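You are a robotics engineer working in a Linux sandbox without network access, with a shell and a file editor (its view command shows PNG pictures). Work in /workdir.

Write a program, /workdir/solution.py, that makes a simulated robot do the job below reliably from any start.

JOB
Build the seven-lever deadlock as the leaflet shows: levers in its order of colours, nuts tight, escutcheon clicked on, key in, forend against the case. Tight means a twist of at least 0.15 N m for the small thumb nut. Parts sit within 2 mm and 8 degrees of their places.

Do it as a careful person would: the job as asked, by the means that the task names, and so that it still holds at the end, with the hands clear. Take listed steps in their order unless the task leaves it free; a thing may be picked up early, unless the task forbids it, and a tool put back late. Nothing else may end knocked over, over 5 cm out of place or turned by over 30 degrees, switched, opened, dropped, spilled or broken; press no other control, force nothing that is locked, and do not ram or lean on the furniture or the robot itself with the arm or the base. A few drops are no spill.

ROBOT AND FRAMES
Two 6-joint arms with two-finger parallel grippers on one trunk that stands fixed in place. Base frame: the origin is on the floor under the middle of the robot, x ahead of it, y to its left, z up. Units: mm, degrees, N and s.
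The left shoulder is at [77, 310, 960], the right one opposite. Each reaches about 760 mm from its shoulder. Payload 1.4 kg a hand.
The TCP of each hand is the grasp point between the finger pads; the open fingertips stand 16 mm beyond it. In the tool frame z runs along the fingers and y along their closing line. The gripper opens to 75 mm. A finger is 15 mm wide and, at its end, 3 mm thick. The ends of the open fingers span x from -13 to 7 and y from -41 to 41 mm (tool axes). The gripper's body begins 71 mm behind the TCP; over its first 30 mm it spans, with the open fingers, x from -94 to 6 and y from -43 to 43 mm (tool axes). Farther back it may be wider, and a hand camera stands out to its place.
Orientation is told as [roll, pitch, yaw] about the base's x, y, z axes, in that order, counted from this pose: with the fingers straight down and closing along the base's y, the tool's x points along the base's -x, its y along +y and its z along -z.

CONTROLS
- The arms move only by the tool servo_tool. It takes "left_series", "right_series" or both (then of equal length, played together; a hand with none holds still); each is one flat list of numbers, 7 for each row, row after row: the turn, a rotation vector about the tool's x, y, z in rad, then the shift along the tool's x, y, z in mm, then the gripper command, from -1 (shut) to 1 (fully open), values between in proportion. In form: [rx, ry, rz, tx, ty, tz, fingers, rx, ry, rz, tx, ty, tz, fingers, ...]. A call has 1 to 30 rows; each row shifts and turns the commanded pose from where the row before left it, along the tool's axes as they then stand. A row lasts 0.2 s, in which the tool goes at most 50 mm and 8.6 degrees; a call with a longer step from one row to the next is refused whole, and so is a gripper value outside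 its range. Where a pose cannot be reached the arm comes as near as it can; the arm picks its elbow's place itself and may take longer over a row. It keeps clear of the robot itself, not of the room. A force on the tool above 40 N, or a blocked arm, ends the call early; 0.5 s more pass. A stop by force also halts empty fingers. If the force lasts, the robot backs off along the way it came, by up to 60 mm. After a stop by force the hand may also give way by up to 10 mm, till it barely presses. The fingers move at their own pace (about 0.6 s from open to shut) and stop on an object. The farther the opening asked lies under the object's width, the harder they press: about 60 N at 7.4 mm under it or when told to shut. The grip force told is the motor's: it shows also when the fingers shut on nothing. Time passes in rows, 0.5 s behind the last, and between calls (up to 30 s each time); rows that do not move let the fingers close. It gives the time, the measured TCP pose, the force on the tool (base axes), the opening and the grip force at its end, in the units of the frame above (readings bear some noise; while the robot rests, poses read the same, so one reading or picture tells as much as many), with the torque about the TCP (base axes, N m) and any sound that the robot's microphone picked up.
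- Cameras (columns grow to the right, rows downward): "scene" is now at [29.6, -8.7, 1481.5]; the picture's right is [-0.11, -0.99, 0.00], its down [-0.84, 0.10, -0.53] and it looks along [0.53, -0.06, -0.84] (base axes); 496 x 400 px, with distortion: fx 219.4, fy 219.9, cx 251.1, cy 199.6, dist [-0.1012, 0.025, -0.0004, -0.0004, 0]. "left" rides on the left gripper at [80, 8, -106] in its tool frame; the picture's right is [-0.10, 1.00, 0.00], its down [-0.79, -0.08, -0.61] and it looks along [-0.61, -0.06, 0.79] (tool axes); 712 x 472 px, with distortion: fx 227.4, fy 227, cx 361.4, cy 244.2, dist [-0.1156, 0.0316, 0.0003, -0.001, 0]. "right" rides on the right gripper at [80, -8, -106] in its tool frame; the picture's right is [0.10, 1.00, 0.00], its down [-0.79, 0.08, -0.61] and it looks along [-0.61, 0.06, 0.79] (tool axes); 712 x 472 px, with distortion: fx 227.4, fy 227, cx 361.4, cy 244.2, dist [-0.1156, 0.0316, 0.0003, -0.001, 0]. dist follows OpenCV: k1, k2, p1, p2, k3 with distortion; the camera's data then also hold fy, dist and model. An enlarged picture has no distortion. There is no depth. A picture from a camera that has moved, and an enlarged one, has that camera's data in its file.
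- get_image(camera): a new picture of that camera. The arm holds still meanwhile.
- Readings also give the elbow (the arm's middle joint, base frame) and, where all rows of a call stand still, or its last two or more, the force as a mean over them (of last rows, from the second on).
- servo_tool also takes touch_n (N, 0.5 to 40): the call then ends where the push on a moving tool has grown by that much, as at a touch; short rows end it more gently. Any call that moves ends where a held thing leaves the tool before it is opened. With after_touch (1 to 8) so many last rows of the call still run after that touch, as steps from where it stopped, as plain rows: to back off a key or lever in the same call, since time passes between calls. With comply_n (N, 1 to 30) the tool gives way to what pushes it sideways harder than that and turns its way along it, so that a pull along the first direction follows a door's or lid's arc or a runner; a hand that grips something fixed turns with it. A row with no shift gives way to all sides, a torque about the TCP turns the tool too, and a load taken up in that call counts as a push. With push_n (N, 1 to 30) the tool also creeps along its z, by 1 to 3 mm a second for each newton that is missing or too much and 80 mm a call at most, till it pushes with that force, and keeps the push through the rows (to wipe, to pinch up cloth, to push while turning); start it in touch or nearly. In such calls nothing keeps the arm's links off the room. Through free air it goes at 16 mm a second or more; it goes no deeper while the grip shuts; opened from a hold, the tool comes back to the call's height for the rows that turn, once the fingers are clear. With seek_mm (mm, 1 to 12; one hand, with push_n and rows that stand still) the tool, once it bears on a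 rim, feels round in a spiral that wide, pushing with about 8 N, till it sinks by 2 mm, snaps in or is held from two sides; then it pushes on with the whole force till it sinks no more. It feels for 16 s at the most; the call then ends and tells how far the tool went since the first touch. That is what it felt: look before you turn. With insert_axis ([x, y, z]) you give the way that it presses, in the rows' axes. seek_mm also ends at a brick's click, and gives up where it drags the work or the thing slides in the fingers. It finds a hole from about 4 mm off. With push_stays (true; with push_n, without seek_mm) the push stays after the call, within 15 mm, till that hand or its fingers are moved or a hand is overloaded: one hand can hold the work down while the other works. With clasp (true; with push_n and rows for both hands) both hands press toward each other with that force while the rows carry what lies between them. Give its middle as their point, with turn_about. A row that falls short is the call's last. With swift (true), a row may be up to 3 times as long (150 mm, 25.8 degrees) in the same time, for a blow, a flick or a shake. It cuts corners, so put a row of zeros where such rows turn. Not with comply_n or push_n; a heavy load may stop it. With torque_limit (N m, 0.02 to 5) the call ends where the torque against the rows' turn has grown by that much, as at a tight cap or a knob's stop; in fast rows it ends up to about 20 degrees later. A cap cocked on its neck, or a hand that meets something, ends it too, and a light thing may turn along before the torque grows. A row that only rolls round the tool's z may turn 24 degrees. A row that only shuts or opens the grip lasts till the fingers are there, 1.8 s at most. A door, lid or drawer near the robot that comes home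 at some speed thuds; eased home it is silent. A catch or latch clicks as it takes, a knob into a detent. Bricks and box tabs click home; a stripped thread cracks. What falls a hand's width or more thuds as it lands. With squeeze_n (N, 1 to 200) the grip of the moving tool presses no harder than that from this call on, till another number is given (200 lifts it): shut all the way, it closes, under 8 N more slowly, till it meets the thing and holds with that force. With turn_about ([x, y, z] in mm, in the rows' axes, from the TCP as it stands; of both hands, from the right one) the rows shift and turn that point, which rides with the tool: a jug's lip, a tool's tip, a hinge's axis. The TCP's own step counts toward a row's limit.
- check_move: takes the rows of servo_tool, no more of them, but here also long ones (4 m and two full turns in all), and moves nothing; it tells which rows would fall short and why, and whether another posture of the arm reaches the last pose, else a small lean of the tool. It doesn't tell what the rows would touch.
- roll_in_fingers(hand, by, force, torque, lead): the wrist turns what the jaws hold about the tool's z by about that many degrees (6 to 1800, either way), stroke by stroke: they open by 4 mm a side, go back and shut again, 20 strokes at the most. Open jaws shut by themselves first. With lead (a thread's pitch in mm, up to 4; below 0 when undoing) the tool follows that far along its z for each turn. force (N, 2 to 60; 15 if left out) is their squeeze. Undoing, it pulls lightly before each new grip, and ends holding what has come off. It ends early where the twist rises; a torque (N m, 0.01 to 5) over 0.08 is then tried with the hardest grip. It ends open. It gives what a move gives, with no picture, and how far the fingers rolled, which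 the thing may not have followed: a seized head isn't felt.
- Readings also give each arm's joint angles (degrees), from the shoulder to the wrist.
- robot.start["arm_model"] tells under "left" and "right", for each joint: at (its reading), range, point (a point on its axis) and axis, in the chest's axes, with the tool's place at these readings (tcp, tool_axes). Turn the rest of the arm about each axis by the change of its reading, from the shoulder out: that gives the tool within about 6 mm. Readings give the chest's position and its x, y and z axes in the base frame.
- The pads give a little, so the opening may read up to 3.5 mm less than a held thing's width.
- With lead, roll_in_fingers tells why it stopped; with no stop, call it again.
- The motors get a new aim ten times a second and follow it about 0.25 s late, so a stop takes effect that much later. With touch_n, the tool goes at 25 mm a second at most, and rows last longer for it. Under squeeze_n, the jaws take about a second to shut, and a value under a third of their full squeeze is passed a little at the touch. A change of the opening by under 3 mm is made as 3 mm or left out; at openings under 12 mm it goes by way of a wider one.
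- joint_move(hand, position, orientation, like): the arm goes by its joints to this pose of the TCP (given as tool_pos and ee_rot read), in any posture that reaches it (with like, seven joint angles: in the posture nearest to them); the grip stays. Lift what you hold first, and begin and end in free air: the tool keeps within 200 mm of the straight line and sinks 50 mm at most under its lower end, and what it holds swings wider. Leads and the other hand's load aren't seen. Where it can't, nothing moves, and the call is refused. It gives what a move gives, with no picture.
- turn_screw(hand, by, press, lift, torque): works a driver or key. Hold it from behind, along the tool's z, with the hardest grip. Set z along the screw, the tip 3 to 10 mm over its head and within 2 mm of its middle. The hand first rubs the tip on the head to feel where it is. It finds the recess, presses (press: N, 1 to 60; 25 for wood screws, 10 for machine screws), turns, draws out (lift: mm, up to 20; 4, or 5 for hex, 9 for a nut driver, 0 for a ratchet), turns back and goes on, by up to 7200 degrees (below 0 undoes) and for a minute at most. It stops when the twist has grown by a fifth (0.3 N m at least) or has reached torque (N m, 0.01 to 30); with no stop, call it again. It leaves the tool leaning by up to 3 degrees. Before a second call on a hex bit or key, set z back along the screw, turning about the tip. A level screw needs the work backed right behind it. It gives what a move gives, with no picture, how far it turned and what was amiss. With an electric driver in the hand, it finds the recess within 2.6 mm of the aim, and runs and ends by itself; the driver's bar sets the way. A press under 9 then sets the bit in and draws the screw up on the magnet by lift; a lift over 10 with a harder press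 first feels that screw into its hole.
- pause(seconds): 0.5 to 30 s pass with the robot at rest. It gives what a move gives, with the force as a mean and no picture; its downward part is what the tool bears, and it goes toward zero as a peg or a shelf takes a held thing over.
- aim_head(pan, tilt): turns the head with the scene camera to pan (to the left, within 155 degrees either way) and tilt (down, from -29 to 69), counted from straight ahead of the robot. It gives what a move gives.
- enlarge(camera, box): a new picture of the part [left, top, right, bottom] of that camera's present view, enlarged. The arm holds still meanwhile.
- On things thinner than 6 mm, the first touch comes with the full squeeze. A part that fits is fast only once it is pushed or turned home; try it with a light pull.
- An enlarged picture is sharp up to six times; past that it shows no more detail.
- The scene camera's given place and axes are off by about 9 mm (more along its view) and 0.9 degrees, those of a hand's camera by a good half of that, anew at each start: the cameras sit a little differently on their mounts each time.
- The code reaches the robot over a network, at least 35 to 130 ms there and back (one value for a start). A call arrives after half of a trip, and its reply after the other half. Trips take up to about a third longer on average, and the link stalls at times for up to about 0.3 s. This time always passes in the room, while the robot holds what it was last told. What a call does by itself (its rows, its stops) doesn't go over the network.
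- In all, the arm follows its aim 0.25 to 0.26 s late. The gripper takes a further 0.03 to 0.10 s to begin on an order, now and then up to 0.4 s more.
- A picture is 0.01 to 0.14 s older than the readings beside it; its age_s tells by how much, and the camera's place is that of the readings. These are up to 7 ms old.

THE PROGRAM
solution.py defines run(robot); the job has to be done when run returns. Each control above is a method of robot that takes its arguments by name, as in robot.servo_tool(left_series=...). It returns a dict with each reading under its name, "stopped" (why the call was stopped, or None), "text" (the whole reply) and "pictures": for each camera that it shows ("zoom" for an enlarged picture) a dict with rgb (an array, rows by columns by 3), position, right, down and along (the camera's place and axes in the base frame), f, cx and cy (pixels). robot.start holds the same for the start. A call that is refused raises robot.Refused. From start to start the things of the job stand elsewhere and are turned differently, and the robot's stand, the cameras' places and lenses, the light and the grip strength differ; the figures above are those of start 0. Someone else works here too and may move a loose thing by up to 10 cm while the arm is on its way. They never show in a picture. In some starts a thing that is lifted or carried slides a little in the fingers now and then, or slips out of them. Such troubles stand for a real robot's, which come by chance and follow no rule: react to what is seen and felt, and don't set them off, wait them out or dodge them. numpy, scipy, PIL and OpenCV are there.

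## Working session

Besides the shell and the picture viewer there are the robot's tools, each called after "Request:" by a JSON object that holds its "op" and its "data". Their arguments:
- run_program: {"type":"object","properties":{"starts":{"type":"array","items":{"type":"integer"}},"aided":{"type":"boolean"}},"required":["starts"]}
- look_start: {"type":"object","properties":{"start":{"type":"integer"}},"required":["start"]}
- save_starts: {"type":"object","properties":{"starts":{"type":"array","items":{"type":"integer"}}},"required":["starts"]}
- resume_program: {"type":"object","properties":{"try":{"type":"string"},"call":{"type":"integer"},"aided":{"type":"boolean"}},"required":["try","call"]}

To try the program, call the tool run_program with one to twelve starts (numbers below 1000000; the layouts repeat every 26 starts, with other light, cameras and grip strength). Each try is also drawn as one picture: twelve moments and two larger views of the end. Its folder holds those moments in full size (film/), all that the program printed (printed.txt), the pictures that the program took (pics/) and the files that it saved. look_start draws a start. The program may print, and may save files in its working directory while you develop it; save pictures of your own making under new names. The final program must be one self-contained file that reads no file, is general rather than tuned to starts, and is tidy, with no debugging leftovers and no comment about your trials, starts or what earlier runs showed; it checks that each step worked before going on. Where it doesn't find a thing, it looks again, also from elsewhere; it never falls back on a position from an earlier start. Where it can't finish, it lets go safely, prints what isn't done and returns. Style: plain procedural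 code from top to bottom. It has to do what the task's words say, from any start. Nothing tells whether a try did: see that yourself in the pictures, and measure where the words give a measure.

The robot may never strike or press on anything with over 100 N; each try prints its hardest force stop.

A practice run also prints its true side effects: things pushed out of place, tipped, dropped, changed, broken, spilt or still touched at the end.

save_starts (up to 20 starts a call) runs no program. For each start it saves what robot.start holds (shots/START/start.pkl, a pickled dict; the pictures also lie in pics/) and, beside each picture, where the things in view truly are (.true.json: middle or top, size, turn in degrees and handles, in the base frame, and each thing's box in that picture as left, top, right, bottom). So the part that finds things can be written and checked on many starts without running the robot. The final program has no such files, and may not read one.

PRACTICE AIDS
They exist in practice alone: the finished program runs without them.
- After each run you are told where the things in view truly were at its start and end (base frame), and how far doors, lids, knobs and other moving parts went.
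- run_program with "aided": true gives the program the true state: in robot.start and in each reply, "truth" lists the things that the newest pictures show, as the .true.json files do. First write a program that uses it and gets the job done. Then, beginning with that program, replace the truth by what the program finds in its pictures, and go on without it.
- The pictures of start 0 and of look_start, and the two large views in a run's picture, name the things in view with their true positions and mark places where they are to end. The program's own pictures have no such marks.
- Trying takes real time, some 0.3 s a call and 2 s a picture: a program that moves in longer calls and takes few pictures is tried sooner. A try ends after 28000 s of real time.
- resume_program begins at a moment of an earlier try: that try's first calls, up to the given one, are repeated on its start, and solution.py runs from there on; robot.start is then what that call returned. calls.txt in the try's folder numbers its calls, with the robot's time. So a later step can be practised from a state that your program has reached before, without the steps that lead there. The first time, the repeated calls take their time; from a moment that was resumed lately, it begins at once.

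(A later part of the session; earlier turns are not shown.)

```bash
cd /workdir; ls; ls dev; wc -l dev/*.py | tail -80; cat solution.py; ls runs | tail -20
```

```text
dev
mont.py
pics
runs
shots
show_truth.py
solution.py
start0
__pycache__
a.py
act.py
b1.py
bak32
bak35
bak37
bak52
bak57
build.py
c10.py
c11.py
c3.py
c4.py
c5.py
c6.py
c7.py
c8.py
c9.py
case2.pkl
case3.pkl
caseT.pkl
dbg.py
e.py
e1.py
e2.py
ed.py
f1.py
f10.py
f2.py
f3.py
f4.py
f5.py
f6.py
f7.py
f8.py
f9.py
final.py
fing.pkl
fit.py
full.py
g1.py
g2.py
grasp.py
harness.py
job.py
k1.py
k2.py
kin.py
layouts.pkl
lg.sh
look.py
lv.py
m1.py
m2.py
m3.py
old.py
old_files
p1.py
p2.py
p3.py
p4.py
p5.py
p6.py
p7.py
p8.py
p9.py
parts.py
plan.py
q1.py
raw.py
res.sh
rob0.py
s1.py
s2.py
s3.py
s4.py
s5.py
safe_043.py
see.py
shape.py
sm.py
stub.py
t1.py
t2.py
t3.py
t4.py
t5.py
v.py
vw.py
w2.py
x1.py
x2.py
x3.py
x4.py
x5.py
z.py
z2.py
    24 dev/c11.py
    35 dev/c3.py
     5 dev/c4.py
    26 dev/c5.py
    12 dev/c6.py
     6 dev/c7.py
    17 dev/c8.py
    18 dev/c9.py
    55 dev/dbg.py
    81 dev/e.py
    67 dev/e1.py
    20 dev/e2.py
     4 dev/ed.py
    39 dev/f1.py
    13 dev/f10.py
    13 dev/f2.py
     4 dev/f3.py
    14 dev/f4.py
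    18 dev/f5.py
    18 dev/f6.py
    14 dev/f7.py
    17 dev/f8.py
    12 dev/f9.py
     6 dev/final.py
   392 dev/fit.py
  2415 dev/full.py
    13 dev/g1.py
     8 dev/g2.py
   368 dev/grasp.py
   108 dev/harness.py
    92 dev/job.py
    29 dev/k1.py
    16 dev/k2.py
   129 dev/kin.py
   575 dev/look.py
    17 dev/lv.py
    37 dev/m1.py
    38 dev/m2.py
    10 dev/m3.py
  2326 dev/old.py
    12 dev/p1.py
    32 dev/p2.py
    22 dev/p3.py
    11 dev/p4.py
    29 dev/p5.py
    18 dev/p6.py
    12 dev/p7.py
    12 dev/p8.py
    18 dev/p9.py
   152 dev/parts.py
   177 dev/plan.py
    24 dev/q1.py
     9 dev/raw.py
    60 dev/rob0.py
    13 dev/s1.py
    16 dev/s2.py
    18 dev/s3.py
    20 dev/s4.py
    15 dev/s5.py
  2290 dev/safe_043.py
   229 dev/see.py
    96 dev/shape.py
    21 dev/sm.py
     3 dev/stub.py
     8 dev/t1.py
     7 dev/t2.py
     6 dev/t3.py
    12 dev/t4.py
    14 dev/t5.py
     6 dev/v.py
    29 dev/vw.py
    29 dev/w2.py
    43 dev/x1.py
    64 dev/x2.py
     8 dev/x3.py
    28 dev/x4.py
     9 dev/x5.py
    10 dev/z.py
    10 dev/z2.py
 10970 total
import sys; sys.path.insert(0,'/workdir/dev')
from harness import *
run=guard(F.run)
052_start64
052_start65
052_start66
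052_start68
053_start64
054_start64
055_start54
056_start54
057_start26
057_start29
057_start30
057_start31
057_start33
057_start35
057_start39
057_start41
057_start43
057_start44
057_start45
057_start80
```

```bash
cd /workdir/dev; cat fit.py
```

```text
from grasp import *

# ---------------------------------------------------------------- putting parts in
# For each kind: where the fingertips push it home, their opening, the part's axis that they close along, and the force.
PUSHES = {
    "guide": ((0, 0, 22.5), 8, 0, 6),
    "slide": ((8, 0, TAIL), 0, 1, 6),
    "lever": ((-6, 0, LEVER), 0, 1, 6),
    "cover": ((0, 8, COVER), 0, 1, 6),
    "escutcheon": ((0, 0, 12), 11, 0, 30),
    "key": ((0, 0, 70), 0, 1, 5),
    "forend": ((2, 0, 28), 0, 1, 6),
}


def off_seat(thing):
    """How far the held part is from its seat along the way in, and its greatest miss across that way."""
    own = corners(thing.shape, np.eye(4))[:4] * (0.7, 0.7, 1) if thing.kind != "nut" else np.zeros((1, 3))
    miss = apply(held_pose(), own) - apply(thing.seat, own)
    along = miss @ way_in(thing)
    return along.mean(), np.linalg.norm(miss - np.outer(along, way_in(thing)), axis=1).max()


def hand_for(thing, distance):
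    """The hand's pose that has the held part so far from its seat."""
    return shifted(thing.seat, way_in(thing) * distance) @ inv(S.in_hand)


def post_watcher(side):
    """Takes the other hand to where its camera sees the held part from the side, well clear of the hand that holds it."""
    other, maps = "left" if side == "right" else "right", height_maps()
    mount = S.arms[other].mount
    spots = apply(held_pose(), surface(S.held.shape["quads"], 5.0))
    middle, options = spots.mean(0), []
    around = middle + np.mgrid[-50:51:25, -50:51:25, -40:41:20].reshape(3, -1).T
    quads, own = screens({"name": other, "pose": np.eye(4)}, near(middle)), apply(inv(mount), fingers(75)["quads"])
    for x, y, z in product(range(220, 601, 60), middle[1] + SIGN[other] * np.array([280, 340]), TABLE + np.array([140, 200, 260])):
        for aside, lean in product((-30, -15, 0, 15, 30), (-40, -25, -10)):
            T = tool_pose((x, y, z), np.degrees(np.arctan2(middle[1] - y, middle[0] - x)) + aside, lean)
            C = inv(T @ mount)
            _, down, depth = apply(C, middle)
            if down < 0.2 * depth and abs(y) < 520 and reach_cost(other, [T]) + trunk_cost(other, T, 75) < 2:
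                if hidden(apply(C, around), own).mean() < 0.03 and hand_room(maps, T, 75, "wide") > 40:
                    a, b = (P[:3, 3] - middle for P in (T @ mount, camera(side)))
                    shown = 1 - hidden(apply(C, spots), apply(C, quads)).mean()
                    options.append((shown * np.linalg.norm(np.cross(a, b)) / (a @ a), T))
    if options:
        note("watch", other, len(options), max(options, key=lambda option: option[0]))
        S.arms[other].opening, S.watching = 75.0, other
        go_over(other, max(options, key=lambda option: option[0])[1], 30)


def sight_held():
    """Measures where the hand and its part truly are; False where the pictures do not tell."""
    views = [look_at_lock(side) for side in (S.working, S.watching) if side]
    return bool(views[0] and find_in_hand([view for view in views if view]))


def peck(side, thing, aim, depth):
    """Brings the held part up to its way in, always from the same side, and on to depth before aim; gives the arm's miss."""
    def at(distance):
        return inverse(side, shifted(aim, way_in(thing) * distance) @ inv(S.in_hand))

    start, entry = at(thing.clear + 4.5), at(thing.clear)
    aside = np.where(start - entry < -0.05, -1, 1) * (0.4, 0, 0, 0, 0.3, 1.0)
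    goals = [start + aside * s for s in (0, 0.5, 1, 1, 0.5, 0, 0)]
    glide(side, goals + [at(d) for d in np.linspace(thing.clear + 4.5, depth, 8)[1:]], free=False)
    return held_pose()


def feed_in(side, thing, goal):
    """Tries the held part at its way in till it enters, each time where the tries so far make that likeliest."""
    lead, turn, way = np.zeros(3), 0.0, way_in(thing)
    across = np.delete(thing.seat[:3, :3], 0 if thing.kind == "forend" else 2, 1)
    sight = across.T @ (thing.seat - camera(side))[:3, 3]
    sight /= np.linalg.norm(sight)
    places = np.mgrid[-3:3.1:0.2, -3:3.1:0.2].reshape(2, -1).T
    odds = np.exp(-np.hypot(places @ sight / (0.6 if S.watching else 1.2), places @ (sight[1], -sight[0]) / 0.4))
    unseen, top = 0, height_maps()["tight"]
    for k in range(14 if S.watching else 7):
        if headroom(top, bulk(hand_for(thing, thing.clear - 6), S.width)) < -4:
            return False
        place = thing.seat[:3, 3] + across @ places[odds.argmax()]
        depth = max(thing.clear - 6, goal - 1.5 if goal > 2.5 else -4) if k else thing.clear + 2
        P = peck(side, thing, pose(place + lead, rot(way * turn) @ thing.seat[:3, :3]), depth)
        miss = P[:3, 3] - place
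        lead = np.clip(lead - 0.8 * (miss - way * (miss @ way if k else depth)), -6, 6)
        turn = np.clip(turn - 0.8 * rotvec(P[:3, :3] @ thing.seat[:3, :3].T) @ way, -3, 3)
        unseen = 0 if sight_held() else unseen + 1
        distance, miss = off_seat(thing)
        note("peck", k, distance - thing.clear, inv(thing.seat) @ held_pose())
        if unseen == 3 or miss > 12:
            return False
        if k and distance < thing.clear - 1.4 and miss < 4:
            return True
        if k and distance > thing.clear + 1.2:
            lead -= way
        elif k:
            stalled = across.T @ (held_pose() - thing.seat)[:3, 3]
            odds *= 1 - 0.85 * np.exp(-((places - stalled) ** 2).sum(1) / 0.7)
            odds *= np.exp(0.3 / k ** 2 * (thing.clear - distance) * (places @ sight))
    return False


def wiggle(side, thing, start, end, radius):
    """Takes the held part from start to end along its way in, circling and twisting a little so that it finds its fit."""
    rows = 28 if radius else 6
    across = np.delete(thing.seat[:3, :3], 0 if thing.kind == "forend" else 2, 1)
    stop = thing.seat[:3, 0] * 3.0 * (thing.kind == "slide")
    goals = []
    for k in range(1, rows + 1):
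        size = radius * min(k / 22, (rows - k) / 3, 1)
        centre = thing.seat[:3, 3] + stop + way_in(thing) * (start + (end - start) * min(k / 5, 1))
        P = pose(centre + size * across @ (np.cos(k * 0.9), np.sin(k * 0.9)), rot(way_in(thing) * 0.6 * size * np.sin(k * 0.55)) @ thing.seat[:3, :3])
        goals.append(inverse(side, P @ inv(S.in_hand)))
    return glide(side, goals, free=False)


def sink(side, thing, goal):
    """Lowers the held part under a light push till it is no farther than goal from its seat; False where it sticks."""
    stalls, after = 0, off_seat(thing)[0]
    while after > goal + 1.2:
        if stalls and after < goal + (3.5 if thing.kind == "lever" else 2):
            break
        if stalls == 3:
            return False
        before = after
        wiggle(side, thing, before, max(before - 9, goal - (1 if thing.kind in SHORT else 4)), (0, 3, 6)[stalls])
        after, miss = off_seat(thing)
        note("sink", stalls, before, after, miss, S.now[side + "_wrist_force"])
        stalls = 0 if after < before - 4 else stalls + 1
    return True


def press(side, force, point):
    """Leans on what the hand touches at the point with a force (N), then eases off."""
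    start, load = hand(side), load_angles(side, force, point)
    goal = inverse(side, shifted(start, 3 * force / np.linalg.norm(force)))
    if glide(side, [goal] * 20, False, np.outer(np.r_[np.linspace(0, 1, 17), 1, 1, 1], load)):
        note("press", force, S.now[side + "_wrist_force"], (hand(side) - start)[:3, 3], S.clicks)
        glide(side, [goal] * 8, False, np.outer(1 - eased(8), load))


def push_home(thing, distance, harder=0.0):
    """Pushes a part that is so far from its seat home with the fingertips; gives the hand that did it."""
    spot, opening, axis, force = PUSHES[thing.kind]
    way = -way_in(thing)
    point = apply(thing.seat, spot) - distance * way
    maps, options = height_maps(thing), []
    for side in SIGN:
        for yaw in yaw_of(thing.seat) + np.arange(0, 360, 15):
            for lean in LEANS:
                T = tool_pose((0, 0, 0), yaw, lean)
                tips = apply(T, both_sides(FINGER_POINTS, opening))
                tips = tips[tips[:, 2] < tips[:, 2].min() + 14]
                first = tips[tips @ way > (tips @ way).max() - 0.3].mean(0)
                T = shifted(T, point - first - 6 * way)
                end = shifted(T, way * (distance + 6))
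                cost = reach_cost(side, (T, shifted(T, (0, 0, 25)), end))
                if cost < np.inf and first[2] < tips[:, 2].min() + 5 and min(hand_room(maps, P, opening, "tight") for P in (T, end)) > -0.5:
                    askew = np.linalg.norm(np.cross(T[:3, 1], thing.seat[:3, axis]))
                    options.append((cost + lean_cost(lean) + 3 * askew + 2 * (side != S.working), side, T))
    if not options:
        raise Stuck(f"no fingertip reaches the {thing.kind} to push it home")
    _, side, T = min(options, key=lambda option: option[0])
    note("push", side, T)
    S.arms[side].opening = float(opening)
    travel(side, shifted(T, (0, 0, 20)))
    look_at_lock(side)
    move(side, T, 4, within=1.2)
    glide(side, line(side, T, shifted(T, way * (distance + 6)), 1.5), free=False)
    press(side, (force + harder) * way, point)
    move(side, T, 3)
    move(side, shifted(T, (0, 0, 30)), 5)
    return side


def lever_missing(view, lever):
    """Whether the topmost lever on the pivot lies below this one's seat."""
    seat, hide = inv(view["pose"]) @ lever.seat, screens(view, [t for t in near(lever.seat[:3, 3]) if t.kind != "lever"])
    fits = [refine(view, lever.shape, T, T, (0.2, 0.2, 2, 0.3, 0.3, 3), hide, (4, 2.5, 1.5, 1)) for T in (seat, seat @ flat(z=-LEVER))]
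    return (inv(seat) @ max(fits, key=lambda fit: fit[1])[0])[2, 3] < -1.5


def measure_seated(side, thing):
    """Looks at a part in the lock; gives its pose in its seat's frame, or None where it does not show there."""
    set_jaws(side, 75)
    view = look_at_lock(side, thing)
    if view is None:
        return None
    guess, hide = inv(view["pose"]) @ thing.seat, screens(view, near(thing.seat[:3, 3], thing))
    starts = [guess @ pose(inv(thing.seat)[:3, :3] @ way_in(thing) * d) for d in np.arange(0, thing.clear + 3, 2.5)]
    starts += [guess @ pose(R=rot((*tilt, 0))) for tilt in product((-2, 0, 2), repeat=2) if thing.kind == "key"]
    fits = [refine(view, looks(thing), T, T, (2, 2, 2, 1, 1, 1.5), hide, (4, 2.5, 1.5, 1)) for T in starts]
    T, score = max(fits, key=lambda fit: fit[1] + 0.05 * (fit is fits[0]))
    note("seated", thing, score, fits[0][1], inv(guess) @ T)
    found = inv(guess) @ T
    if thing.kind == "lever" and found[2, 3] < 0 and lever_missing(view, thing):
        return None
    return found if score > (0.33 if thing.kind in ("cover", "key") else 0.44) else None


def look_again(thing):
    """Measures a part in the lock from other sides; gives the hand and what measure_seated gives."""
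    maps, tried = height_maps(), [joints(S.working)]
    options = [(side, q) for side in SIGN for q in viewpoints(side, thing.seat[:3, 3], maps, 85)]
    for _ in range(min(2, len(options))):
        side, q = max(options, key=lambda option: min(abs(option[1][5] - seen[5]) for seen in tried) + 100 * (option[0] == S.working))
        tried.append(q)
        travel(side, forward(side, q))
        found = measure_seated(side, thing)
        if found is not None:
            return side, found
    return S.working, None


def see_home(side, thing, clicks):
    """Checks that a part that was let go sits in its place, and pushes it where it does not; False where it has to be taken again."""
    for pushes in range(4):
        found = measure_seated(side, thing)
        if found is None:
            side, found = look_again(thing)
        if found is None:
            find_again(thing)
            return False
        thing.pose, thing.perched = thing.seat @ found, True
        high = (thing.pose - thing.seat)[:3, 3] @ way_in(thing)
        aside = np.linalg.norm((thing.pose - thing.seat)[:3, 3] - high * way_in(thing))
        fast = thing.kind != "escutcheon" or S.clicks > clicks and pushes > 0
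        if thing.kind == "nut":
            return high < 10 and aside < 3
        if aside > 3 or pushes == 3:
            break
        if high < 1.7 and gap(thing.pose, thing.seat)[1] < 4.5 and fast:
            return True
        side = push_home(thing, max(high, 0), 3 * pushes)
    return aside < 3 and high < 2.4 and fast


def put_in(side, thing, width):
    """Takes the held part to its seat and lets it go there; False where it does not go in."""
    maps = height_maps()
    travel(side, shifted(hand_for(thing, thing.clear + 4), (0, 0, 6)))
    for attempt in range(4 if thing.kind in ON_EDGE else 3):
        if not S.watching and (attempt or thing.kind in ("escutcheon", *ON_EDGE)):
            post_watcher(side)
        sight_held()
        goal = 5.0 if thing.kind == "nut" else SHORT.get(thing.kind) or release_height(maps, hand_for(thing, 0), width)
        if feed_in(side, thing, goal) and sink(side, thing, goal):
            note("before release", goal, off_seat(thing))
            let_go(side, maps, thing.clear - 2.8 - off_seat(thing)[0], BACK_OFF * (thing.kind == "key" and width > 5))
            return True
        move(side, shifted(hand(side), way_in(thing) * (thing.clear + 5 - off_seat(thing)[0])), 3)
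    return False


def after_slip(side, thing):
    """Takes the empty hand clear; True where the part fell right at its seat, else it is looked for."""
    thing.pose, S.held = held_pose(), None
    note("SLIPPED", thing, thing.pose)
    glide(side, [joints(side)], free=False)
    set_jaws(side, S.width + 4)
    move(side, shifted(hand(side), (0, 0, 35)), 4)
    if np.linalg.norm((thing.pose - thing.seat)[:2, 3]) < (12 if thing.kind == "forend" else 5):
        return True
    find_again(thing)
    return False


def install(thing):
    """Fetches a part and puts it in, by way of the bare top where it has to be turned over or taken anew."""
    failures = nudges = 0
    for _ in range(24):
        plan = plan_for(thing)
        if plan is None:
            nudges += 1
            if nudges > 5:
                raise Stuck(f"no hand can take the {thing.kind} to its place")
            if thing.stand is None:
                nudge(thing)
            find_again(thing)
            continue
        side, clicks = plan.side, S.clicks
        note("plan", thing, side, plan.grip.pose, plan.here, plan.there, plan.opening, plan.spot)
        try:
            if not pick(thing, plan):
                continue
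            if plan.spot is not None:
                set_down(side, plan.spot)
                continue
            thing.seat = plan.seat
            if not put_in(side, thing, plan.grip.width):
                failures += 1
                if failures == 3:
                    raise Stuck(f"the {thing.kind} does not go in")
                set_down(side)
                continue
            if thing.kind in SHORT:
                side = push_home(thing, SHORT[thing.kind])
        except Slipped:
            if not after_slip(side, thing):
                continue
        if see_home(side, thing, clicks):
            thing.pose, thing.built = shifted(thing.seat, (0, 0, 5.0 * (thing.kind == "nut"))), True
            return
    raise Stuck(f"the {thing.kind} cannot be taken")


# ---------------------------------------------------------------- the nuts
STROKE_STEP = 7.5


def stroke_for(nut):
    """The arm, and the poses of its best clockwise stroke round a nut at its seat."""
    maps, best = height_maps(nut), (-np.inf, None, None)
    for side in SIGN:
        for lean in LEANS:
            poses = [pose(nut.seat[:3, 3]) @ grip_pose(yaw, lean, 0, 0, 3) for yaw in np.arange(180, -181, -STROKE_STEP)]
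            costs = [reach_cost(side, (T, shifted(T, (0, 0, 20)))) if hand_room(maps, T, 36, "near") > 1 else np.inf for T in poses]
            for count in range(4, 26):
                for k in range(len(poses) - count + 1):
                    worth = count - 3 * max(costs[k:k + count]) - 2 * lean_cost(lean) + 3 * (side == S.working)
                    if worth > best[0]:
                        best = (worth, side, poses[k:k + count])
    if best[1] is None:
        raise Stuck("no hand can turn the nut")
    return best[1:]


def nut_height(side, nut):
    """Measures how far a nut on its stud stands above its seat."""
    view = look_at_lock(side)
    if view:
        starts = [inv(view["pose"]) @ shifted(nut.seat, (0, 0, z)) for z in np.arange(0, 12, 1.5)]
        hide = screens(view, of_kind("escutcheon"))
        fits = [refine(view, nut.shape, T, T, (0.3, 0.3, 0.01, 0.5, 0.5, 1.5), hide, (3, 2, 1.5, 1)) for T in starts]
        T, score = max(fits, key=lambda fit: fit[1])
        note("nut", score, [round(f[1], 2) for f in fits])
        nut.pose = flat(*nut.seat[:2, 3], (view["pose"] @ T)[2, 3])
    return nut.pose[2, 3] - nut.seat[2, 3]


def run_down(side, nut, stroke):
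    """Turns a nut down with a grip so light that it slips when the nut seats; False where the nut does not get there."""
    span = STROKE_STEP * (len(stroke) - 1)
    heights, spare, patience = [], 850.0, int(1800 / span)
    while spare > 0:
        heights.append(nut_height(side, nut))
        note("height", heights[-1], nutyaw())
        height = np.median(heights[-3:])
        if height < 1.5:
            spare -= span
        elif len(heights) > patience + 2 and np.median(heights[-patience - 3:-patience]) - height < 0.8:
            return False
        poses = [shifted(T, (0, 0, max(height - 0.5, 0))) for T in stroke]
        move(side, poses[0], 3, within=2.0)
        set_jaws(side, 0, 12)
        glide(side, [inverse(side, shifted(T, (0, 0, -2))) for T in poses], free=False)
        set_jaws(side, 36)
        glide(side, [inverse(side, T) for T in poses[::-1]])
    return True


def nip_up(side, nut, stroke):
    """Turns a seated nut on with the hardest grip, till it holds the wrist back through a quarter turn, or for a whole turn."""
    centre, span = pose(nut.seat[:3, 3]), min(STROKE_STEP * (len(stroke) - 1), 45)
    held_back = 0.0
    for _ in range(int(540 / span)):
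        look_at_lock(side)
        move(side, stroke[0], 3, within=1.0)
        set_jaws(side, 0)
        start = hand(side)
        glide(side, [inverse(side, centre @ flat(yaw=-a) @ inv(centre) @ start) for a in np.linspace(0, span, 16)], free=False)
        lag, twist = span + yaw_of(hand(side) @ inv(start)), S.now[side + "_moment"][2]
        note("nip", lag, twist, S.now[side + "_opening"], nutyaw())
        held_back += span * (S.now[side + "_opening"] > 17) * (1 if lag > 0.7 or twist > 0.15 else 0.25)
        glide(side, [joints(side)] * 2, free=False)
        set_jaws(side, 36)
        if held_back >= 90:
            return True
    return False


def tighten(nut):
    side, stroke = stroke_for(nut)
    note("stroke", side, len(stroke), stroke[0])
    S.arms[side].opening = 36.0
    travel(side, shifted(stroke[0], (0, 0, 22)))
    tight = run_down(side, nut, stroke) and nip_up(side, nut, stroke)
    move(side, shifted(hand(side), (0, 0, 25)), 5)
    if not tight:
        raise Stuck("a nut does not come tight")
```

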